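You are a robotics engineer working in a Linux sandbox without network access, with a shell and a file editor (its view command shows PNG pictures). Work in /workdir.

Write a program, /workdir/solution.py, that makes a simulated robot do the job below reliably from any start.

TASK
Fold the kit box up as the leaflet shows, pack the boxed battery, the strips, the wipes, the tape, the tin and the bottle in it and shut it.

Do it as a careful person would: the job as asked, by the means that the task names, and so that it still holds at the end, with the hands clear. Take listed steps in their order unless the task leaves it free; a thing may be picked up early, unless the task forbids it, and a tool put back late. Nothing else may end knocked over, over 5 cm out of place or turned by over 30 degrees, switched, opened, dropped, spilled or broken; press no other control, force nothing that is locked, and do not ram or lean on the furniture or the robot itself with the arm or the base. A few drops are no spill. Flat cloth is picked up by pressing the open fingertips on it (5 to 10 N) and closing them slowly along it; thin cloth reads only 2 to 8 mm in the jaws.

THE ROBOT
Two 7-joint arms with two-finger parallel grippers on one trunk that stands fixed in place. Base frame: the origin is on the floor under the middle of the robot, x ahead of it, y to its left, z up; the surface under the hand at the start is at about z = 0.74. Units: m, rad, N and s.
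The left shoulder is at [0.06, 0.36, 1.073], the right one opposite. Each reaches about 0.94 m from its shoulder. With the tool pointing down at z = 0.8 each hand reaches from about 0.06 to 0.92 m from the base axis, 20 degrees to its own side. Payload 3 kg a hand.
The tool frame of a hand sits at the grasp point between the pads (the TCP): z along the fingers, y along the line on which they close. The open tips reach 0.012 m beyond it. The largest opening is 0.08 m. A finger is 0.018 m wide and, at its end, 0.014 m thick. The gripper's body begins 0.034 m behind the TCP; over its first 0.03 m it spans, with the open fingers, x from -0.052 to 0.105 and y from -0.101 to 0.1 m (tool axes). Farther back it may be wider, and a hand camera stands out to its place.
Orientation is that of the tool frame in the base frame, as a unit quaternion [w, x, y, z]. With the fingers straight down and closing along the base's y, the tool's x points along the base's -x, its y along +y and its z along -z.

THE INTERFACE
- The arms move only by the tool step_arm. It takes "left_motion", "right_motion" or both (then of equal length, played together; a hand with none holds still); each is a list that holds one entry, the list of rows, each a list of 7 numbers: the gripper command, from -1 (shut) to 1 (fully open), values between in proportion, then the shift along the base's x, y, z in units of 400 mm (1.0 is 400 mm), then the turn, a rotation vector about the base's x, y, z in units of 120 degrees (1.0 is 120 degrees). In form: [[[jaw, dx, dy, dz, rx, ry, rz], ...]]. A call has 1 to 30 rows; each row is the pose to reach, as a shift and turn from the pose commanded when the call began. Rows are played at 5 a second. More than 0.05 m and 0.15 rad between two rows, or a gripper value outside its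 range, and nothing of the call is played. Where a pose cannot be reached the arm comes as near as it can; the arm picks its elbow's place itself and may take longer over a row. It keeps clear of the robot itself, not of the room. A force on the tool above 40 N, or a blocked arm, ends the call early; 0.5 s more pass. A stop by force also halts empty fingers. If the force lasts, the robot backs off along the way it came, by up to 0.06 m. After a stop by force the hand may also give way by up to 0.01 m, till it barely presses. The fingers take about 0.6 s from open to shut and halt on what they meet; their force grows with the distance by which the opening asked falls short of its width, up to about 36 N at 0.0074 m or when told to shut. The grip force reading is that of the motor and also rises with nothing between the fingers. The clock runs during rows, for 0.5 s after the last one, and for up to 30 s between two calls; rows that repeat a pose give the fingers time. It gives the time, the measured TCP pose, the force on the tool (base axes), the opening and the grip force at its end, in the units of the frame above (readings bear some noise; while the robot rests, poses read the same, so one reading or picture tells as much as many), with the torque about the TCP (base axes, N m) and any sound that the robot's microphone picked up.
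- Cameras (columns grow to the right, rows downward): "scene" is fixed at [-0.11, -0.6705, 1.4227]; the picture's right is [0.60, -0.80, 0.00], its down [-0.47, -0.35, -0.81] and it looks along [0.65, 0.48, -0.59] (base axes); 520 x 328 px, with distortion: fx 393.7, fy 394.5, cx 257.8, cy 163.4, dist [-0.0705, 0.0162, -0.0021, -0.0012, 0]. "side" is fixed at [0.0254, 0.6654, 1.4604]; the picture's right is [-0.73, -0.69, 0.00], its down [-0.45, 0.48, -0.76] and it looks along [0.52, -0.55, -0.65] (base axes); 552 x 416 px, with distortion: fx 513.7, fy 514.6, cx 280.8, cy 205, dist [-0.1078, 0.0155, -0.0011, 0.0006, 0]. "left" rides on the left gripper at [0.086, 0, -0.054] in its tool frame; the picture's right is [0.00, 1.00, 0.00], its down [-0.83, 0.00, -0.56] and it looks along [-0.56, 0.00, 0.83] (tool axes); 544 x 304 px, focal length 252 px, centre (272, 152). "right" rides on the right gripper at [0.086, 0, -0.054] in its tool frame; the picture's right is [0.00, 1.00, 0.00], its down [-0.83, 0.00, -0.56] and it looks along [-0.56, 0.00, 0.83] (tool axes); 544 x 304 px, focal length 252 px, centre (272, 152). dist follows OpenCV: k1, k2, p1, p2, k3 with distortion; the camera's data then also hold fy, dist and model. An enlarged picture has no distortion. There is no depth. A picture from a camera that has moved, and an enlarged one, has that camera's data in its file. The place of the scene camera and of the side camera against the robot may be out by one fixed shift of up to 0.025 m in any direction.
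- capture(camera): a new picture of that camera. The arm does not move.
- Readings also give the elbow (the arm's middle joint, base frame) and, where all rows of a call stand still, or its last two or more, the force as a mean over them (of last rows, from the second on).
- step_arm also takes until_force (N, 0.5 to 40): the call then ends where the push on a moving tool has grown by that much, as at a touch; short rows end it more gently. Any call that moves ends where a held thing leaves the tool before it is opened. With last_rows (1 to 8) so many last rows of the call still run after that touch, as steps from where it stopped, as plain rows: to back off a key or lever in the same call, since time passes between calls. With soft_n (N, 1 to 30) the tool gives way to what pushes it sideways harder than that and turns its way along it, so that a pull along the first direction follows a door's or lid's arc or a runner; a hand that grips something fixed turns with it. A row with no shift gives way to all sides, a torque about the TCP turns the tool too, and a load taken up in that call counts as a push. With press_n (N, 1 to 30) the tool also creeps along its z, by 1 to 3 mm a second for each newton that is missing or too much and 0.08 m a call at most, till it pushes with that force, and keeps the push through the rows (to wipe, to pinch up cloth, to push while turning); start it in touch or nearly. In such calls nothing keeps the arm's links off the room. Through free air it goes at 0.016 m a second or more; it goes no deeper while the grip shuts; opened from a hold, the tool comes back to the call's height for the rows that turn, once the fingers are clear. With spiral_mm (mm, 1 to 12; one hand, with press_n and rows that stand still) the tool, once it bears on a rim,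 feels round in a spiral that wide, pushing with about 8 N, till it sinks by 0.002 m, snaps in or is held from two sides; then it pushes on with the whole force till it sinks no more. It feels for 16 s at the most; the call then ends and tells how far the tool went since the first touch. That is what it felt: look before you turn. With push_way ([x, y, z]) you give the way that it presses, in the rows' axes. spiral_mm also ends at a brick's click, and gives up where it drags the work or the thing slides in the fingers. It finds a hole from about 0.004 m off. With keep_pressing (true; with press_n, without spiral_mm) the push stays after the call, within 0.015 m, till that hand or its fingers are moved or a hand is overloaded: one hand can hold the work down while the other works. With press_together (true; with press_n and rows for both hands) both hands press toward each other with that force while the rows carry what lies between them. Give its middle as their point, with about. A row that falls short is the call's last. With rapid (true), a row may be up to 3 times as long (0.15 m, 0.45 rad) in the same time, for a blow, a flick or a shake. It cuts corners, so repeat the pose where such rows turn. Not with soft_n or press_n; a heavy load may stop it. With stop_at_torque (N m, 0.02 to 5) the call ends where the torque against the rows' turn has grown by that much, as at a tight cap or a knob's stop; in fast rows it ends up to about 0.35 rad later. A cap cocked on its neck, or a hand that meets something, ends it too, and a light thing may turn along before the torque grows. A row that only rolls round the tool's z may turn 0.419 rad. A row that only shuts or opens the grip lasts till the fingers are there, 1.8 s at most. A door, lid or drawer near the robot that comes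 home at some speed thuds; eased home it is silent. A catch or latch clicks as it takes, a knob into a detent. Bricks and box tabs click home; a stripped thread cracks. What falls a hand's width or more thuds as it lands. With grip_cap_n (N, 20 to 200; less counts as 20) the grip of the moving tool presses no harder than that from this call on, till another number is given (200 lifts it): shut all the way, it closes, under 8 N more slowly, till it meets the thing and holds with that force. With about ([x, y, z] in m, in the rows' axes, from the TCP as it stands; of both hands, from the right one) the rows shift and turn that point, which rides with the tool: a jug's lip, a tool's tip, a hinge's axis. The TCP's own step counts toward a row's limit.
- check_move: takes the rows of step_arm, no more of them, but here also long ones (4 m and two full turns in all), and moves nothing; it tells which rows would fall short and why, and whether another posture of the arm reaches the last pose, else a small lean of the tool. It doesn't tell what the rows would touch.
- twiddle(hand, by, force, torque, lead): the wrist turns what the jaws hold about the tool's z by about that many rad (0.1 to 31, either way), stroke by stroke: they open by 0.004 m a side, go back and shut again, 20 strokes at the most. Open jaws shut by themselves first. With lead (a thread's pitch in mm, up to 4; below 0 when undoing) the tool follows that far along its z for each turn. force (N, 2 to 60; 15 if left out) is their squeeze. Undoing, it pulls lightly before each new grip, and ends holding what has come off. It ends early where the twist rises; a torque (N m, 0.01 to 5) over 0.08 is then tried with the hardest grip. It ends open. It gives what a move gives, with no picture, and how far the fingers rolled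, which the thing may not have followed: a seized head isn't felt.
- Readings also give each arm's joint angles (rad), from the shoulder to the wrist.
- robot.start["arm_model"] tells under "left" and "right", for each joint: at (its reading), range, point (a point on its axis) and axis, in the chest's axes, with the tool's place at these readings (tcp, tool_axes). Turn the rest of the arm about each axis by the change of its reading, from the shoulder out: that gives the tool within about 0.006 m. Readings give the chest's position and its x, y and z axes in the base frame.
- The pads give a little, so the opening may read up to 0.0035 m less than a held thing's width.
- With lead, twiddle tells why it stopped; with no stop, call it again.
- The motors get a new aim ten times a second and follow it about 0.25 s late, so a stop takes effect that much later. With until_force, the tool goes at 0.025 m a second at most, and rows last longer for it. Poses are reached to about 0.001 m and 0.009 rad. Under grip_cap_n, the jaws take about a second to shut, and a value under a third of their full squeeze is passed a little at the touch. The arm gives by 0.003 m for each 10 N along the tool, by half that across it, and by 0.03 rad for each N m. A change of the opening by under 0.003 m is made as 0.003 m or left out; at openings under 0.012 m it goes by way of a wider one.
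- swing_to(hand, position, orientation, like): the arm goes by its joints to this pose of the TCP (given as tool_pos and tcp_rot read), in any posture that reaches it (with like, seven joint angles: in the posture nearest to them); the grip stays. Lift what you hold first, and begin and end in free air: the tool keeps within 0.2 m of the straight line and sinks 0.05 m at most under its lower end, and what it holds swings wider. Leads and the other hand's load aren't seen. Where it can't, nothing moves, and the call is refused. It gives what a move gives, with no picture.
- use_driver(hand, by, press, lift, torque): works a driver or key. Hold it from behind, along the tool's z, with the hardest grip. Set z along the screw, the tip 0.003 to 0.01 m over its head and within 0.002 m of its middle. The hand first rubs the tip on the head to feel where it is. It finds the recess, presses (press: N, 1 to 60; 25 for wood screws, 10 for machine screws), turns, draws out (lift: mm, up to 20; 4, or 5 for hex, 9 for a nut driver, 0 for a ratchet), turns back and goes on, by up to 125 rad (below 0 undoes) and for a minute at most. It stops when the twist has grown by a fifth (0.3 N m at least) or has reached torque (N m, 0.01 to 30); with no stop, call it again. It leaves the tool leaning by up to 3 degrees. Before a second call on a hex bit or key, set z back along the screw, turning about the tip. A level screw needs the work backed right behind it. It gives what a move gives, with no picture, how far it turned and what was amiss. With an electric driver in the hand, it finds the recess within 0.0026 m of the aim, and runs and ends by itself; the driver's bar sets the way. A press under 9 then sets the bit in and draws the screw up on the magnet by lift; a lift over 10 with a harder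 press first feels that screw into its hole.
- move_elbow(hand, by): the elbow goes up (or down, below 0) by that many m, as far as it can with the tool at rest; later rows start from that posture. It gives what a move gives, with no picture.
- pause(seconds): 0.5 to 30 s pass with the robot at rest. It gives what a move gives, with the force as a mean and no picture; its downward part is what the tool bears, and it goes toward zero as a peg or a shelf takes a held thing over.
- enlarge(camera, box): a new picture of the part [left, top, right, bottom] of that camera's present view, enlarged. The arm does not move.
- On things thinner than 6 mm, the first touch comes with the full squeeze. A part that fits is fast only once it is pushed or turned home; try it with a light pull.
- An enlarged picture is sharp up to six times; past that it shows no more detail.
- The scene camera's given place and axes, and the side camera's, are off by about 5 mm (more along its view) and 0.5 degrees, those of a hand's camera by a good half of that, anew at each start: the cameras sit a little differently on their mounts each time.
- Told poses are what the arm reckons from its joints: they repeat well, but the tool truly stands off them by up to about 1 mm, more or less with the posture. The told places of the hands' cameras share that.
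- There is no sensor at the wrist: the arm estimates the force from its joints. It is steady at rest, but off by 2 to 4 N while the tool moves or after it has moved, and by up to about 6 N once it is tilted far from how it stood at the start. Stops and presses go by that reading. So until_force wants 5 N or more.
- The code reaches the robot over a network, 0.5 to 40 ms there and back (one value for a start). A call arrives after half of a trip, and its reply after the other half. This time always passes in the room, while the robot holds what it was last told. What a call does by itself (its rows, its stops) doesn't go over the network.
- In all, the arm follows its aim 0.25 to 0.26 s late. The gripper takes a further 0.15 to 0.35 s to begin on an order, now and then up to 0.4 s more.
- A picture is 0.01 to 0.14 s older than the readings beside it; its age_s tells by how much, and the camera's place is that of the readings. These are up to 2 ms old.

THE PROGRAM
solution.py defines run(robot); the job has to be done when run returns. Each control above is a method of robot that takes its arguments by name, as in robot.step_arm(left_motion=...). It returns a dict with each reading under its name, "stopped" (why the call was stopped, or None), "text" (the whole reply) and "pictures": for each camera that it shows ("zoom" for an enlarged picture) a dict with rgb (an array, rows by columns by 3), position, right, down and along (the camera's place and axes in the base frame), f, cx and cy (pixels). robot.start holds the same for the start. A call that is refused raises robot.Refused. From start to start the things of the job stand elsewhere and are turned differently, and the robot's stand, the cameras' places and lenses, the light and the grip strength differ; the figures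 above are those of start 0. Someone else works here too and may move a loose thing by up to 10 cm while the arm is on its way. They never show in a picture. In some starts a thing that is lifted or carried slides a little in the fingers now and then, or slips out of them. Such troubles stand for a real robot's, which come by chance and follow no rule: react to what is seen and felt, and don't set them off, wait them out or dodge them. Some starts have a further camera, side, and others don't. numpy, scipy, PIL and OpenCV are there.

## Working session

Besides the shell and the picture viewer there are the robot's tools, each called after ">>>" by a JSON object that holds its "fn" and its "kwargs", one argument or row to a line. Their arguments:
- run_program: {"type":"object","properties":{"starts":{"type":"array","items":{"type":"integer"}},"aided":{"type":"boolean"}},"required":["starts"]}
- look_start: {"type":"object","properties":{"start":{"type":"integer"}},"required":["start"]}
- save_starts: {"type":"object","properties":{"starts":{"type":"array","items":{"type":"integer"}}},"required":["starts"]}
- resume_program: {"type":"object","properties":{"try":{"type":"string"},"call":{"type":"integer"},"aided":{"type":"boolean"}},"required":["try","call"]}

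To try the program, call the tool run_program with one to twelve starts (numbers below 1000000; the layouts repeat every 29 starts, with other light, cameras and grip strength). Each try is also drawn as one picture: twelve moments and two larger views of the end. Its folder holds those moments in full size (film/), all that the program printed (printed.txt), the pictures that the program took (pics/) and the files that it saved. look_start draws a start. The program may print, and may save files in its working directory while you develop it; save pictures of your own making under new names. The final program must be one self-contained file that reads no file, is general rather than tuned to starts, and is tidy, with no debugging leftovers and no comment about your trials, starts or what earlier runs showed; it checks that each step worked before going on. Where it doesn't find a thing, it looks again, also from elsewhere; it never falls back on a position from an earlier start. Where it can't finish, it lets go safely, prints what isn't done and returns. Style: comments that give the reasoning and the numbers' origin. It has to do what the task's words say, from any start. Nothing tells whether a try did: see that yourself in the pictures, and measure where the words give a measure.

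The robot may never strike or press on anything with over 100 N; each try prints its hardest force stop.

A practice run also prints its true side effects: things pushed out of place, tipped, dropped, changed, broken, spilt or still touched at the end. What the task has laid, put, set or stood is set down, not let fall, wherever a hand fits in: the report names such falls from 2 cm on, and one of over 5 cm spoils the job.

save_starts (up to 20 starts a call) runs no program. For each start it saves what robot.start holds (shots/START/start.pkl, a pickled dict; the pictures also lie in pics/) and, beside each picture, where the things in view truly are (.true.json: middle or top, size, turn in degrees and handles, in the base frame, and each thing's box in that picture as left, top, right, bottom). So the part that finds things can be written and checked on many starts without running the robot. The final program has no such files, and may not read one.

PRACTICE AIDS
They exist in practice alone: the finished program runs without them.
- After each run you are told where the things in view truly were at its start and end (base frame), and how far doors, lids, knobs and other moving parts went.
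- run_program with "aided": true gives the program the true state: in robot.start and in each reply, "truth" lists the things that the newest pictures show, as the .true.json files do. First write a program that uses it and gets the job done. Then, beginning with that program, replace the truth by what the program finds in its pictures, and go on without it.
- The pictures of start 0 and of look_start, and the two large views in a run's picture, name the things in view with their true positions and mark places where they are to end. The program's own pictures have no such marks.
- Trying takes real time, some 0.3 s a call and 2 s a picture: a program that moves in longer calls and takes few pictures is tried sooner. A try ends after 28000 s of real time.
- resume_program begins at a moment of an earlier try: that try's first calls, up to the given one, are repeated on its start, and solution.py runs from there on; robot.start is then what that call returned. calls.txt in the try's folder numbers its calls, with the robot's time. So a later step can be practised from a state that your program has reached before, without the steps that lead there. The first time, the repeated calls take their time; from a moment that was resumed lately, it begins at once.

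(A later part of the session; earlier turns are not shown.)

```bash
cd /workdir && sed -n 330,660p dev/job.py
```

```text
        else:
            self.hold_for(holder, 0, -170 if sv > 0 else 215, attitude(0, 10, -90 * sv), 25, hand, *grip(start), 40)
        self.descend(hand, *grip(start))
        arms.move(hand, opening=0, grip_cap_n=20)
        show(self, 'pinched', hand)  # DEV
        if not 1.2 < arms.opening(hand) < 6:
            raise Upset(f'the {name} is not between the fingers')
        try:
            sweep(np.arange(start + 7, 154, 7.5).tolist() + [154])
        finally:
            spin = tilt.T @ self.box.unpose(arms.pose(hand))[1] @ R.T
            self.folds[name] = max(start, 0.58 * ((su * sv * bearing(spin[:, 0]) + 90) % 360 - 90))
        arms.pause(6)
        pinched = arms.opening(hand) > 1.2
        sweep(np.linspace(154, 90, 9)[1:])
        arms.move(hand, opening=30)
        arms.move(hand, self.box.pose(*grip(90, 80)), free=True)
        show(self, 'ear released', hand)  # DEV
        if not pinched:
            self.folds[name] = start
            raise Upset(f'the {name} slipped from the fingers')

    def raise_front(self):
        """Front wall, wall top and inner wall lie as one chain. Lifted by its end and held, it stays 25 mm up."""
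        arms, hand, R, part = self.arms, self.F, attitude(0), TIP - [0, 13, 0]
        self.hold_for(self.B, 0, 20, attitude(0, 10, 90), 25, hand, (0, -200), R)
        at = self.box.pose
        self.meet_edge(hand, self.B, np.array([0, -194.3, 0]), -90, R, part, 12)
        # A steady push would buckle the 105 mm chain. Bowed by 3 mm, it keeps up 10 N by its own spring.
        p = self.tip(hand, part)[0]
        arms.move(hand, *[at(p + [0, 105 - np.sqrt(105 ** 2 - h * h) + 3 * min(1, h / 40) ** 1.2, h], R, part)
                          for h in [1, 2, 3, 4, 6, 8, *range(10, 74, 3)]])
        show(self, 'lifted', hand)  # DEV
        arms.pause(3)
        p = self.tip(hand, part)[0]
        arms.move(hand, at(p + [0, -4, 8], R, part), at([0, -235, p[2] + 8], R, part), step=20, free=True)

    def roll_front(self):
        """Pushes the front wall up, then the wall top and the inner wall over the ears and down into the tray."""
        arms, hand, rest = self.arms, self.F, self.chain()
        start = sum(rest)

        def pushing(slope, inward=0):
            """The leading finger on the inner wall's outside, when that has turned by `slope` in all."""
            # The crease with the longest lever gives first: the front wall until the ears stop it, then the wall top.
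            load = np.clip((slope - start) / 26, 0, 1)
            top, inner = rest[1] + 11 * load, rest[2] + np.interp(slope, (110, 150), (8, 14)) * load
            # The front wall bends the ears in. Sliding toward the crease, the finger's friction eases that, and beyond
            # 150 degrees it draws the wall back, so that the ears spring out from under the inner wall.
            front = min(slope - top - inner, np.interp(slope, (150, 172), (92, 86)))
            top = min(slope - front - inner, max(79, top))
            p = on_chain(front, top, slope - front - top, np.interp(slope, (92, 150), (42, 34)) if slope > 90 else 48.3)
            if slope <= 90:
                p += [0, inward * np.interp(slope, (start + 15, max(start + 16, 80)), (1, 0)), -np.interp(slope, (30, 70, 90), (14, 12, 6.3))]
                p[2] = max(p[2], 2.5)
            # The hand leans in, so that the finger keeps its lever when the inner wall comes down on the ears.
            lean, opening = np.interp(slope, (135, 173, 208, 222), (0, 25, 42, 45)), np.interp(slope, (98, 125), (0, 50))
            return self.box.pose(p, attitude(0, lean, 90), TIP - [0, opening / 2 + 13, 0]) + (opening,)

        def straddling(inner, outer, w, lean=0):
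            return self.box.pose([0, inner, w], attitude(0, lean, 90), TIP - [0, (inner - outer) / 2, 0]) + (inner - outer,)

        p, R = self.box.unpose(pushing(start)[:2])
        p += 12 * np.array([0, -sin(max(start, 90)), -cos(max(start, 90))])
        self.hold_for(self.B, 0, 260, attitude(0, 12, 90), 15, hand, p, R, pushing(start)[2])
        self.descend(hand, p, R)
        inward = 0
        if start < 60:
            # Friction has to carry the end until the push turns the wall by itself.
            arms.move(hand, pushing(start, -2), step=4)
            arms.press(hand, [arms.aim[hand]] * 5, 7, self.box.way([0, 1, 0]))
            inward = np.clip((arms.aim[hand][0] - pushing(start)[0]) @ self.box.axes[:, 1], -6, 8)
            show(self, f'engaged {inward:.1f}', hand)  # DEV
        slopes = [*np.arange(start, 90, 4), *np.arange(max(start, 94), 222, 4), 222]
        for k in (70, 90, 110, 130, 150):  # DEV
            if [1 for slope in slopes if k - (70 if k == 70 else 20) < slope <= k]:  # DEV
                arms.move(hand, *[pushing(slope, inward) for slope in slopes if k - (70 if k == 70 else 20) < slope <= k], step=8, twist=3)  # DEV
                show(self, f'roll {k}', hand)  # DEV
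        #F arms.move(hand, *[pushing(slope, inward) for slope in slopes if slope <= 150], step=8, twist=3)
        # From here on the push goes down into the table, and the leaning hand needs the holder's room.
        p, R = self.tip(self.B)
        arms.move(self.B, self.box.pose(p + UP * 30, R), self.box.pose(p + [0, 90, 90], R), free=True)
        for k in (168, 186, 204, 222):  # DEV
            arms.move(hand, *[pushing(slope, inward) for slope in slopes if k - 18 < slope <= k], step=8, twist=3)  # DEV
            show(self, f'roll {k}', hand)  # DEV
        #F arms.move(hand, *[pushing(slope) for slope in slopes if slope > 150], step=8, twist=3)
        # The hand rights itself, one finger inside the inner wall and one outside the front wall.
        arms.move(hand, *[straddling(*state) for state in ((-64, -114, 37, 28), (-61, -106, 33, 12), (-60, -94, 29), (-60, -92, 22),
                                                           (-58, -92, 12), (-66, -92, 12))], step=2.5, twist=2.5)
        show(self, 'rolled', hand)  # DEV

    def latch_front(self):
        """With both walls pinched, the palm presses the wall top down and rocks; eased, the two tabs click into their slots."""
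        arms, at, hand, R, down = self.arms, self.box.pose, self.F, attitude(0), [0, 0, -1]
        for rock in (2, 2.5, 3, 3):
            # The tabs drag on the floor for the last 20 degrees. Each time the inner finger rises, its friction eases them.
            for _ in range(3):
                arms.move(hand, *[at([0, -85.7, 12], attitude(0, 4 * a, 90)) for a in (1, 1, -1, -1) * 2 + (0, 0)],
                          opening=8.3, step=4, grip_cap_n=200, may_stop=True)
                show(self, 'squeezing', hand)  # DEV
                if arms.opening(hand) < 12:
                    break
            arms.move(hand, at([0, -85.7, -1], R), step=1.5, may_stop=True)
            show(self, 'down', hand)  # DEV
            arms.press(hand, [at([0, -85.7, -1], attitude(0, rock * a, 90)) for a in (1, 1, -1, -1) * 3 + (0, 0)], 30, down, may_stop=True)
            show(self, 'rocked', hand)  # DEV
            arms.press(hand, [arms.aim[hand]] * 8, 30, down, opening=12, may_stop=True)
            show(self, 'eased', hand)  # DEV
            arms.move(hand, at([0, -85.7, 12], R), step=4, may_stop=True)
            if arms.clicks >= 2:
                break
        arms.move(hand, opening=70)
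        self.lift(hand)

    def chain(self):
        return [self.folds.get(name, 0) for name in ('front', 'top', 'inner')]

    def fold_front(self):
        """Only tabs that are in their slots keep the front wall upright."""
        if on_chain(*self.chain(), 48.3)[2] < 8:
            self.raise_front()
            self.inspect(*GUESSES['front'][-2:], dict(front=0, top=0, inner=0))
            if on_chain(*self.chain(), 48.3)[2] < 8:
                raise Upset('the front wall did not come up')
        if self.chain()[0] < 84:
            self.arms.clicks = 0
            self.roll_front()
        else:
            self.hover({self.F: ((0, -81), attitude(0), 45)})
            self.descend(self.F, [0, -81, 12], attitude(0))
        self.latch_front()
        # The wall top bears on the ears, which draws the sides upright.
        self.folds.update({name: 89 for name in self.folds if 'side' in name and self.arms.clicks})
        self.inspect(*GUESSES['front'])
        if self.arms.clicks < 2 or self.folds['front'] < 84:
            raise Upset('the tabs are not in their slots')
        self.folds.update(GUESSES['front'][0])

    def fold_flap(self):
        """The flap is left short of square, so that it bears on the inner wall: its friction keeps the lid shut."""
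        if self.folds.get('flap', 0) < 70:
            self.hold_for(self.F, 0, 195, attitude(-90, 25, -90), 27, self.B, (0, 350), attitude(90))
            self.fold_panel('flap', self.B, self.F, (0, 307), np.zeros(3), 41, 90, 132)
            self.expect('flap', 70)

    def fold_wing(self, name):
        """The wings are left beyond square, so that they pass inside the side walls."""
        if self.folds.get(name, 0) >= 89:
            return
        if 'near' in name:
            self.hold_for(self.F, -82, 224, attitude(-90, 22, -90), 27, self.B, (156, 248), attitude(90))
            self.fold_panel(name, self.B, self.F, (102, 248), np.array([0, 26, 0]), 41.5, 90, 165)
        else:
            # With the hands' bodies along v, they stay clear of the leaflet.
            self.hold_for(self.F, 78, 224, attitude(-90, 22, -90), 27, self.B, (-153, 276), attitude(0))
            self.fold_panel(name, self.B, self.F, (-102, 248), np.array([0, 26, 0]), 41.5, 0, 165, 20)
        self.expect(name, 89)

    def on_lid(self, back, lid, r, R, edge):
        """The finger's point `edge` on the lid's outside, r from its crease; the lid's end rests on its side while it is low."""
        def along(a):
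            return np.array([0, cos(a), sin(a)])
        slope, low = back + lid, back + lid < 90
        p = [0, 89, 1.5] + 50 * along(back) + (168 if low else r) * along(slope) + 1.5 * along(slope - 90)
        return self.box.pose(p, R, TIP + edge - UP * 16 * low)

    def tuck_back_ears(self, angle):
        """An ear that rests short of square overhangs the back wall's crease and jams it. One finger gets it farther than a pinch."""
        for su in (1, -1):
            def behind(a, off=0, w=30):
                p = [su * 106.5, 85.7, w] + turn(UP, su * a) @ [su * (1.5 + off), 42, 0]
                return self.box.pose(p, attitude(-90, np.interp(a, (90, 140), (14, 22)), 90), TIP + [9, -13 * su, 0])

            p, R = self.box.unpose(behind(88, 8))
            self.hover({self.B: (p, R, 0)})
            self.descend(self.B, p, R)
            angles = np.linspace(88, angle, 10)
            self.arms.move(self.B, *[behind(a) for a in angles])
            show(self, 'tucked ear', self.B, self.F)  # DEV
            self.arms.pause(6)
            self.arms.move(self.B, *[behind(a) for a in angles[-2::-2]], behind(88, 4), behind(88, 4, 70))
            self.view(self.B); show(self, 'left ear', self.B, self.F)  # DEV

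    def fold_back(self):
        """Raises the back wall against the ears. The lid's weight takes it down to about 30 degrees again."""
        arms, F, B, flap = self.arms, self.F, self.B, self.folds['flap']

        def grip(a):
            return ([0, 89, 1.5] + turn([1, 0, 0], a) @ [0, 218 + 20 * cos(flap), 20 * sin(flap)],
                    turn([1, 0, 0], flap - 90 + min(a, 48)) @ attitude(0))

        def lifting(slope, lid=8):
            return self.on_lid(slope - lid, lid, 152, attitude(90, np.clip(60 - slope * 2 / 3, 0, 45), 90), [-9, 0, 0])

        # The empty tray would tip, so F holds it by the front wall.
        start = self.folds.get('back', 0) + self.folds.get('lid', 0)
        self.hover({F: ((0, -85.7), attitude(0), 40), B: ((50, 160), attitude(0), 0)})
        self.check()
        self.descend(F, [0, -85.7, 30], attitude(0))
        arms.move(F, opening=0, grip_cap_n=20)
        self.tuck_back_ears(min(160 + 5 * self.attempt, 170))
        if start < 20:
            self.hover({B: (*grip(start), 40)})
            self.descend(B, *grip(start))
            arms.move(B, opening=0, grip_cap_n=20)
            show(self, 'pinched', B, F)  # DEV
            if arms.opening(B) < 1.2:
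                raise Upset('the flap is not between the fingers')
            arms.move(B, *[self.box.pose(*grip(a)) for a in np.arange(start + 3, 58, 3)])
            arms.pause(3)
            arms.move(B, *[self.box.pose(*grip(a)) for a in range(54, 26, -3)])
            arms.move(B, opening=50)
            p, R = self.tip(B)
            arms.move(B, self.box.pose(p - R[:, 2] * 45, R))
            show(self, 'clear', B)  # DEV
        p, R = self.box.unpose(lifting(25))
        self.hover({B: (p + [0, 35, 0], R, 0)}, 200)
        self.descend(B, p + [0, 35, 0], R)
        arms.move(B, *[lifting(slope) for slope in (25, 35, 45, 60, 75, 88)], lifting(102, 12), step=10)
        show(self, 'up', B)  # DEV
        arms.pause(2)
        arms.move(B, *[lifting(slope) for slope in (88, 75, 60, 48)], step=20)
        p, R = self.tip(B)
        arms.move(B, self.box.pose(p + [0, 40, 0], R))
        arms.move(F, opening=50)
        self.folds.update(back=30, lid=3)
        self.inspect(*GUESSES['back'])
        # A back wall that jams halfway rests near 14 degrees, and the lid's crease has given instead.
        if self.folds['back'] + self.folds['lid'] * (self.attempt > 1) < 20:
            raise Upset('the back wall did not come up')

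    # ------------------------------------------------------------ making room

    def make_room(self):
        """Slides the box to where the hands reach it and clear the leaflet; items that lie in the way go aside first."""
        to_fold = [name for name in STEPS if name not in self.done]
        for _ in range(6):
            goal, blocked, cost = plan_place(self.box, self.folds, to_fold, self.leaflet, self.edge, self.span, self.loose(), self.misses)
            if to_fold[0] == 'back':
                raised = {**self.folds, 'back': 33}
                blocked += [name for name, spot in self.loose().items() if self.choose_grasp(name, spot, raised).cost > 50]
            log('plan', goal.origin[:2].round(), round(goal.yaw), blocked, round(cost, 1))  # DEV
            if blocked:
                self.put_aside(blocked[0], goal)
            elif goal is not self.box:
                self.slide(goal)
            else:
                return
            self.inspect()

    def slide(self, goal):
        """Pressing on the blank doesn't drag it, so it is led by the near side wall."""
        arms, hand, R = self.arms, self.B, turn([0, 1, 0], 6) @ attitude(90)
        p = np.array([106.5 + 22 * sin(6), 50, 22])
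        self.park(self.F)
        self.hover({hand: (p, R, 50)})
        self.check()
        self.descend(hand, p, R)
        arms.move(hand, opening=0, grip_cap_n=30)
        show(self, 'pinched', hand)  # DEV
        if not 1.2 < arms.opening(hand) < 12:
            raise Upset('the side wall is not between the fingers')
        now = np.r_[self.box.origin[:2], goal.yaw + wrap(self.box.yaw - goal.yaw)]
        places = [Frame(*slide_way(now, np.r_[goal.origin[:2], goal.yaw], k), goal.mirror) for k in np.linspace(0, 1, 7)]
        try:
            arms.move(hand, *[place.pose(p + UP, R) for place in places], step=6, twist=2, carrying=True)
        finally:
            self.box = min(places, key=lambda place: np.linalg.norm(place.pose(p, R)[0] - arms.pose(hand)[0]))
        show(self, 'slid', hand)  # DEV
        arms.move(hand, opening=40)

    # ------------------------------------------------------------ carrying (base frame)

    def obstacles(self, but, folds=None):
        others = [item_points(name, spot) for name, spot in self.items.items() if name != but]
        return np.vstack([box_points(self.box, folds or self.folds), self.clutter, *others])

    def choose_grasp(self, name, spot, folds=None):
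        """The plainest grip that the arm reaches and that keeps the hand off the box, the leaflet and the other things."""
        length, width, height, _ = ITEMS[name]
        p = spot.middle + UP * (GRIP_HEIGHT - height / 2)
        hand = min(HANDS, key=lambda h: np.linalg.norm(p[:2] - SHOULDERS[h]))
        points = self.obstacles(name, folds)
        points = points[np.linalg.norm((points - p)[:, :2], axis=1) < 260]
        # A carton that is gripped askew turns into line as the fingers shut.
        sides = [(a, width, 0) for a in range(0, 360, 15) if name in ROUND]
        sides += [(spot.yaw + a + skew, width, skew) for a in (0, 180) for skew in (0, 16, -16) if name not in ROUND]
        sides += [(spot.yaw + a, length, 0) for a in (90, 270) if name in ('wipes', 'strips')]
        grasps = []
        for (camera, across, skew), lean, spare in itertools.product(sides, (0, 15, -15, 28, -28), (22, 10)):
            R, opening = attitude(camera, lean, camera), min(across + spare + abs(skew) / 2, 80)
            tcp = p + UP * 9 * abs(sin(lean)) - R @ TIP
            cost = abs(wrap(camera - 180)) / 120 + 3 * (lean != 0) + abs(lean) / 15 + 4 * (across != width) + 5 * (skew != 0) + (spare < 20)
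            cost += 60 * (abs(wrist_roll(hand, (tcp, R))) > 160)
            reach, least = stretch(hand, (tcp, R))
            cost += 60 * (not least - 35 < reach < REACH + 5) + max(0, reach - REACH + 20, least - reach) / 4
            if cost < min((g.cost for g in grasps), default=np.inf):
                blocks = hand_blocks(opening)
                gap = min(gap_to(points, (tcp, R), blocks[:4]) + 3, gap_to(points, (tcp, R), blocks[4:]) - 3,
                          self.leaflet.gap(hand_corners(tcp + R @ TIP, R)).min() - 5)
                grasps.append(Grasp(cost + 100 * (gap < 3) + max(0, 14 - gap) / 4, hand, R, across, opening, lean == 0 and across == width))
        return min(grasps, key=lambda g: g.cost)

    def travel(self, hand, p, R, opening=None):
        """Brings the fingertips to p, as low as is clear on the way: what slips then doesn't fall far."""
        name, (q, Q) = self.held.get(hand), self.arms.aim[hand]
        q, points = q + Q @ TIP, self.obstacles(name)
        blocks = np.vstack([hand_blocks(self.arms.jaw[hand] if name else 80), [(-55, 55, -36, 36, 22)][:bool(name)] or np.empty((0, 5))])
        for z in np.arange(p[2], TABLE + 320, 15):
            way = [(np.r_[q[:2], max(q[2], z)] - Q @ TIP, Q), (np.r_[p[:2], z] - R @ TIP, R)]
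            rows = self.arms.route(hand, way, step=25, twist=12)[len(self.arms.route(hand, way[:1], step=25)):]
            if all(gap_to(points, row, blocks) > 6 and self.leaflet.gap(hand_corners(row[0] + row[1] @ TIP, row[1])).min() > 8 for row in rows[:-1]):
                break
        way[1] += (self.arms.jaw[hand] if opening is None else opening,)
        self.arms.go({hand: way + [(p - R @ TIP, R)]}, carrying=bool(name))

    def park(self, hand):
        """Out of the other hand's way, with the tray in view."""
        p, R = self.tip(hand)
        goal = np.array([max(380, self.box.origin[0] - 100), SHOULDERS[hand][1] + 40 * np.sign(SHOULDERS[hand][1]), TABLE + 290])
        if np.linalg.norm(self.arms.aim[hand][0] - goal) > 30:
            self.arms.go({hand: [self.box.pose([p[0], p[1], max(p[2], self.top() + 40)], R), (goal, attitude(180, 12, 0))]})

    def seek(self, name):
        """Looks for an item that isn't where it was: from above the box, then all over the table."""
        for stations in (None, SURVEY[:2], SURVEY[2:] + SURVEY[:1], SECOND_LOOK + SURVEY[:1]):
            if stations is None:
                self.stand_back()
            views = self.look_round(stations) if stations else [self.view(hand) for hand in HANDS]
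            if not self.find_items(views, [name], np.inf if stations else 200):
                return
```

```bash
cd /workdir && sed -n 660,946p dev/job.py
```

```text
                return
        raise Upset(f'the {name} is not seen')

    def pick(self, name):
        """Looks at the item from just above it, takes it and answers with the grasp."""
        arms, height = self.arms, ITEMS[name][2]
        if name not in self.items:
            self.seek(name)
        for _ in range(5):
            spot = self.items[name]
            grasp = self.choose_grasp(name, spot)
            log('grasp', name, spot.middle.round(), round(spot.yaw), f'cost {grasp.cost:.1f}', grasp.hand, round(bearing(grasp.R[:, 0])), grasp.opening, grasp.plain)  # DEV
            if grasp.cost > 55:
                raise Upset(f'there is no room to take the {name}')
            hand, R = grasp.hand, grasp.R
            self.park(HANDS[hand == 'left'])
            self.travel(hand, np.r_[spot.middle[:2], TABLE + 70], R, grasp.opening)
            view = self.view(hand)
            spots = [s for s in find_item(view, name, spot.middle[2] - height / 2, spot.middle, 130) if s.score > 0.62]
            item_seen(self, name, spots, view)  # DEV
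            if not spots:
                self.seek(name)
                continue
            self.items[name] = seen_at = min(spots, key=lambda s: np.linalg.norm(s.middle - spot.middle))
            spin = wrap(seen_at.yaw - spot.yaw, 180)
            if np.linalg.norm(seen_at.middle - spot.middle) > 10 or abs(spin) > 10:
                continue
            R = turn(UP, spin) @ R
            tcp = seen_at.middle + UP * (GRIP_HEIGHT - height / 2 + 9 * abs(R[2, 0])) - R @ TIP
            arms.move(hand, (tcp + UP * 45, R), (tcp + UP * 22, R), step=15)
            if not self.lower(hand, tcp, R):
                raise Upset(f'a finger met something beside the {name}')
            arms.move(hand, opening=0, grip_cap_n=20)
            show(self, 'gripped', hand)  # DEV
            if not -6 < arms.opening(hand) - grasp.width < 3:
                raise Upset(f'the {name} is not between the fingers')
            self.held[hand] = name
            arms.move(hand, (tcp + UP * 20, R), step=10, carrying=True)
            return grasp._replace(R=R)
        raise Upset(f'the {name} is not seen from close by')

    def lower(self, hand, tcp, R, slack=2.0):
        """Feels down to this pose; answers whether it came within `slack` of it before it met something."""
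        for _ in range(3):
            before = self.arms.pose(hand)[0][2]
            if self.arms.move(hand, (tcp, R), step=5, until_force=8, may_stop=True, carrying=hand in self.held):
                return True
            if 'left the tool' in self.arms.last['stopped']:
                raise Upset('it slipped from the fingers')
            if before - self.arms.pose(hand)[0][2] < 1 and self.arms.force(hand)[2] > 8:
                break
        return self.arms.pose(hand)[0][2] - tcp[2] < slack

    def set_down(self, name, grasp, middle, R, spare):
        """Sets the held item down with its middle at this place, which its place in the fingers is allowed for."""
        arms, hand, height = self.arms, grasp.hand, ITEMS[name][2]
        below = UP * (height / 2 - GRIP_HEIGHT - 9 * abs(R[2, 0]))
        local = self.box.local(middle)
        self.travel(hand, np.r_[middle[:2], TABLE + 72], R)
        if not -6 < arms.opening(hand) - grasp.width < 3:
            raise Upset(f'the {name} slipped from the fingers')
        views = self.check() if middle[2] - height / 2 > TABLE + 1 else [self.view(h) for h in HANDS]
        middle = self.box.point(local) if middle[2] - height / 2 > TABLE + 1 else middle
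        held = arms.pose(hand)[0] + R @ TIP + below
        spots = [s for s in find_item(views[HANDS.index(hand)], name, held[2] - height / 2, held, 25) if s.score > 0.5]
        along = heading(bearing(R[:, 0]))
        off = along * np.clip((spots[0].middle - held) @ along, -20, 20) if spots else 0
        log('in hand', name, [(round(s.score, 2), ((s.middle - held) @ turn(UP, bearing(along))).round(1).tolist(), round(wrap(s.yaw - bearing(along), 180))) for s in spots])  # DEV
        tcp = middle - off - below - R @ TIP
        arms.move(hand, (np.r_[tcp[:2], arms.aim[hand][0][2]], R), carrying=True)
        if not self.lower(hand, tcp, R, 10):
            raise Upset(f'the {name} met something on its way down')
        show(self, 'set', hand)  # DEV
        arms.move(hand, opening=min(grasp.width + spare, 80))
        del self.held[hand]
        self.items[name] = Spot(middle, bearing(along) + 90 * (grasp.width != ITEMS[name][1]), 1)
        arms.move(hand, (tcp + UP * 25, R), step=8)
        arms.go({hand: [(tcp + UP * 75, R)]})

    def put_aside(self, name, goal):
        """To the nearest free place where it is out of the box's way and easy to take again."""
        spot, (length, _, height, _) = self.items[name], ITEMS[name]
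        hand = self.choose_grasp(name, spot).hand
        places = block(np.arange(self.edge[0] + 60, 820, 15), np.arange(self.span[1] + 15, self.span[0] - 15, -15), (TABLE + height / 2,))
        places = places[(np.linalg.norm(places[:, :2] - SHOULDERS[hand], axis=1) < REACH) & (self.leaflet.gap(places) > 40)]
        floor = Floor({**self.folds, 'back': 0, 'lid': 0}, [n for n in STEPS if n not in self.done])
        others = np.vstack([self.clutter, *[item_points(n, s) for n, s in self.items.items() if n != name]])
        now, then = np.r_[self.box.origin[:2], goal.yaw + wrap(self.box.yaw - goal.yaw)], np.r_[goal.origin[:2], goal.yaw]
        room = [floor.gap(Frame(*slide_way(now, then, k), goal.mirror).local(places)) - 15 for k in np.linspace(0, 1, 5)]
        room.append(np.linalg.norm(places[:, None, :2] - others[None, :, :2], axis=2).min(1) - 25)
        costs = np.linalg.norm(places - spot.middle, axis=1) / 100 + 2 * np.maximum(length / 2 - np.min(room, 0), 0)
        best, raised = (55, None, None), {**self.folds, 'back': max(33, self.folds.get('back', 0))}
        for k in np.argsort(costs)[:250]:
            for yaw in ((0,) if name in ROUND else (0, 90)) * bool(costs[k] < best[0] - 0.5):
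                cost = costs[k] + self.choose_grasp(name, Spot(places[k], yaw, 1), raised).cost
                best = (cost, k, yaw) if cost < best[0] else best
        _, k, yaw = best
        if k is None:
            self.misses.append(goal.origin)
            raise Upset(f'there is no room to put the {name} aside')
        log('aside', name, places[k], yaw, best[0])  # DEV
        grasp = self.pick(name)
        camera = bearing(self.choose_grasp(name, Spot(places[k], yaw, 1)).R[:, 0])
        camera += (90 if camera % 360 < 180 else -90) * (grasp.width != ITEMS[name][1])
        self.set_down(name, grasp, places[k], turn(UP, camera - bearing(grasp.R[:, 0])) @ grasp.R, 14)

    def in_place(self, name):
        """Within the room that the other items leave it; after three tries, anywhere on the tray's floor will do."""
        spot, (u, v, along) = self.items[name], SLOTS[name]
        if self.attempt > 2:
            return (abs(self.box.local(item_points(name, spot))[:, :2]) < (103, 87)).all() and spot.middle[2] < TABLE + 18
        askew = abs(wrap(spot.yaw - self.box.yaw - along, 180)) * (name not in ROUND)
        return np.linalg.norm(self.box.local(spot.middle)[:2] - (u, v)) < 8 and askew < 8

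    def pack(self, name):
        if name not in self.items:
            self.seek(name)
        if self.in_place(name):
            return
        if not self.choose_grasp(name, self.items[name]).plain:
            self.put_aside(name, self.box)
        grasp = self.pick(name)
        if not grasp.plain:
            raise Upset(f'the {name} has moved to an awkward place')
        u, v, along = SLOTS[name]
        middle = self.box.point([u, v, CARD + ITEMS[name][2] / 2])
        poses = [self.box.pose([u, v, CARD + GRIP_HEIGHT], attitude(camera)) for camera in {along, -along}]
        # Of the two ways round, the hand takes the one that its wrist has room for and that keeps its camera off the lid.
        lid = box_points(self.box, self.folds)
        self.set_down(name, grasp, middle, min(poses, key=lambda pose: abs(wrist_roll(grasp.hand, pose))
                                               + 140 * (gap_to(lid, pose, hand_blocks(0)[4:]) < 3))[1], 5)
        view = self.view(grasp.hand)
        spots = [s for s in find_item(view, name, TABLE + CARD, middle, 20) if s.score > 0.55]
        item_seen(self, name, spots, view)  # DEV
        self.items[name] = spots[0] if spots else self.items[name]
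        if not self.in_place(name):
            raise Upset(f'the {name} is not in its place')

    def count_items(self):
        """A last look into the tray. What isn't seen there is sought on the table, and has to be packed again."""
        views = self.inspect()
        for name in ITEMS:
            spots = [s for view in views for s in find_item(view, name, TABLE + CARD, self.items[name].middle, 20) if s.score > 0.4]
            log('count', name, [round(s.score, 2) for s in spots])  # DEV
            if not spots:
                with contextlib.suppress(Upset):
                    self.seek(name)
            if not (abs(self.box.local(self.items[name].middle)[:2]) < (106, 89)).all():
                self.done.remove(name)

    # ------------------------------------------------------------ shutting

    def shut(self):
        """B brings the lid over and holds it; F tucks the flap in behind the inner wall and presses the lid home."""
        arms, F, B = self.arms, self.F, self.B
        R, toe, heel, flap = attitude(-90, 45, -90), TIP - [9, 0, 0], TIP + [9, 0, 0], self.folds['flap']

        def pushing(back, lid, r, lean, opening):
            outer = back + lid < 90 or lean < 180 - back - lid
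            return self.on_lid(back, lid, r, attitude(0, lean, 90), [0, opening / 2 + 13 * outer, 0]) + (opening,)

        def tucking(lid, flap, off=0):
            def along(a):
                return np.array([0, cos(a), sin(a)])
            p = [0, 89, 51.5] + 168 * along(90 + lid) + 26 * along(90 + lid + flap) + (1.5 + off) * along(lid + flap)
            return self.box.pose(p, attitude(-90, 25, -90), toe)

        way = [(slope - 6, 6, 0, min(35, 60 - slope * 0.6), 0) for slope in (25, 35, 45, 60, 75, 88)]
        way += [(89, lid, 152, 8, 0) for lid in (12, 25, 38, 50)]
        now = self.folds['back'] + self.folds['lid']
        way = [state for state in way if state[0] + state[1] > min(now - 15, 138)]
        p, Q = self.box.unpose(pushing(*way[0]))
        self.hover({F: ((0, -110), R, 0), B: (p + [0, 30, 0], Q, 0)}, max(220, self.top() + 30))
        self.check()
        at = self.box.pose
        # F is a stop before the front wall, or B's push would slide the box.
        self.descend(F, [0, -100, 45], R, toe)
        arms.move(F, at([0, -91, 45], R, toe), step=3)
        self.descend(B, p + [0, 30, 0], Q)
        arms.move(B, *[pushing(*state) for state in way], step=11)
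        show(self, 'over', B, F)  # DEV
        # B opens as it goes down the lid, till its rear finger stands behind the back wall as the stop for F's push.
        arms.move(B, *[pushing(90, *state) for state in ((52, 148, 10, 20), (54, 140, 12, 40), (56, 130, 14, 60), (60, 112, 17, 80),
                                                        (66, 88, 21, 80), (72, 62, 24, 80), (72, 74.5, 23.5, 80))], step=6, twist=3)
        show(self, 'straddle', B, F)  # DEV
        arms.move(F, at([0, -115, 48], R, toe), tucking(72, flap, 30), step=15)
        arms.move(F, tucking(72, flap, 5), step=8)
        arms.move(F, *[tucking(*state) for state in ((72, flap), (72, max(flap, 85)), (72, 95), (73, 106), (75, 106), (77.5, 104))], step=2)
        show(self, 'tucked', F, B)  # DEV
        arms.move(B, pushing(90, 78, 75, 18, 80), step=3)
        show(self, 'follow', B, F)  # DEV
        p, Q = self.tip(F)
        arms.move(F, at(p + [0, -20, 4], Q), step=5)
        arms.move(F, at(p + [0, -20, 45], Q), at([0, -62, 98], Q, heel), step=15)
        show(self, 'off flap', F, B)  # DEV
        arms.move(F, *[at([0, -66, h], Q, heel) for h in (80, 53)], step=2.5)
        show(self, 'pressed', F, B)  # DEV
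        arms.pause(5)
        p, R = self.tip(B)
        arms.move(B, at(p + [0, 0, 25], R), at(p + [0, 110, 70], R), step=20)
        arms.move(F, at([0, -66, 62], Q, heel), step=3)
        self.folds.update(GUESSES['lid'][0])
        self.stand_back()
        arms.pause(5)
        if not self.is_shut():
            raise Upset('the lid has not stayed shut')

    def is_shut(self):
        slope, likeness = lid_slope(self.inspect(*GUESSES['lid']), self.box)
        log('lid slope', slope, round(likeness, 2))  # DEV
        return likeness > 0.8 and slope > 178

    # ------------------------------------------------------------ the whole

    def let_go(self):
        """Sets down what a hand still holds and takes both hands clear."""
        arms = self.arms
        for hand in HANDS:
            arms.aim[hand] = arms.pose(hand)
            name = self.held.get(hand)
            if name and arms.opening(hand) > 10:
                p, R = self.items[name].middle + UP * (GRIP_HEIGHT - ITEMS[name][2] / 2), arms.pose(hand)[1]
                self.travel(hand, np.r_[p[:2], TABLE + 72], R)
                self.lower(hand, p + UP * 9 * abs(R[2, 0]) - R @ TIP, R)
            elif name:
                del self.items[name]
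            if arms.jaw[hand] < arms.opening(hand) - 0.7:
                arms.move(hand, opening=min(arms.opening(hand) + (10 if name else 30), 80), may_stop=True)
            self.held.pop(hand, None)
        # The arm that reaches farther lies over the other one, so it rises first.
        for hand in sorted(HANDS, key=lambda h: -arms.pose(h)[0][0]):
            p, R = arms.pose(hand)
            with contextlib.suppress(Upset):
                arms.move(hand, (p + UP * 10, R), (p + UP * 30, R), step=8, free=True, may_stop=True)

    def step(self, name):
        """Does one step. After an upset, it first looks at what has come of the last attempt."""
        if name == 'survey':
            return self.survey()
        if self.attempt and name == 'lid' and self.is_shut():
            return
        if self.attempt and name in PANELS and name not in GUESSES:
            self.measure(name)
        elif self.attempt and name != 'lid':
            self.inspect(*GUESSES.get(name, ()))
        if name not in ITEMS or name == 'battery' or self.attempt:
            self.make_room()
        if name in ITEMS:
            self.pack(name)
        elif name.endswith(('side', 'ear', 'wing')):
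            {'side': self.fold_side, 'ear': self.fold_ear, 'wing': self.fold_wing}[name.split()[-1]](name)
        else:
            {'front': self.fold_front, 'flap': self.fold_flap, 'back': self.fold_back, 'count': self.count_items, 'lid': self.shut}[name]()

    def work(self):
        """Goes through the steps in their order, with six attempts at each."""
        attempts = collections.Counter()
        while len(self.done) < len(STEPS):
            name = next(name for name in STEPS if name not in self.done)
            self.attempt = attempts[name]
            attempts[name] += 1
            try:
                log(f'==== {name} #{self.robot.n} t={self.arms.last["clock"]:.0f}')  # DEV
                if self.attempt:
                    self.let_go()
                self.step(name)
                self.done.append(name)
                self.misses = []
            except (Upset, self.robot.Refused, ValueError) as why:
                log('!!!! UPSET', repr(why)[:110], [f.name for f in traceback.extract_tb(why.__traceback__)[2:]])  # DEV
                self.misses += [self.box.origin] if 'out of reach' in str(why) and name != 'survey' else []
                if self.attempt >= 5:
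                    return self.give_up(why)

    def give_up(self, why):
        with contextlib.suppress(Upset, self.robot.Refused):
            self.let_go()
        with contextlib.suppress(Upset, self.robot.Refused):
            self.arms.go({hand: [(np.r_[p[:2], max(p[2], TABLE + 260)], R)] for hand, (p, R) in self.arms.aim.items()})
        print(f'Stopped because {why}. Not done:', ', '.join(name for name in STEPS if name not in self.done))


STEPS = ('survey', 'near side', 'far side', 'near front ear', 'far front ear', 'near back ear', 'far back ear', 'front', 'flap',
         'near wing', 'far wing', 'back', *ITEMS, 'count', 'lid')
GUESSES = {'front': [dict(front=a, top=b, inner=c) for a, b, c in ((89.5, 88, 92), (78, 35, 60), (52, 52, 45), (50, 25, 5), (22, 22, 18), (20, 5, 0), (6, 4, 0))],
           'back': [dict(back=a, lid=b) for a, b in ((30, 3), (45, 3), (14, 22), (15, 0), (0, 0))],
           'lid': (dict(back=88, lid=92, flap=88), dict(back=75, lid=57, flap=70), dict(back=60, lid=30), dict(back=30, lid=3))}
```

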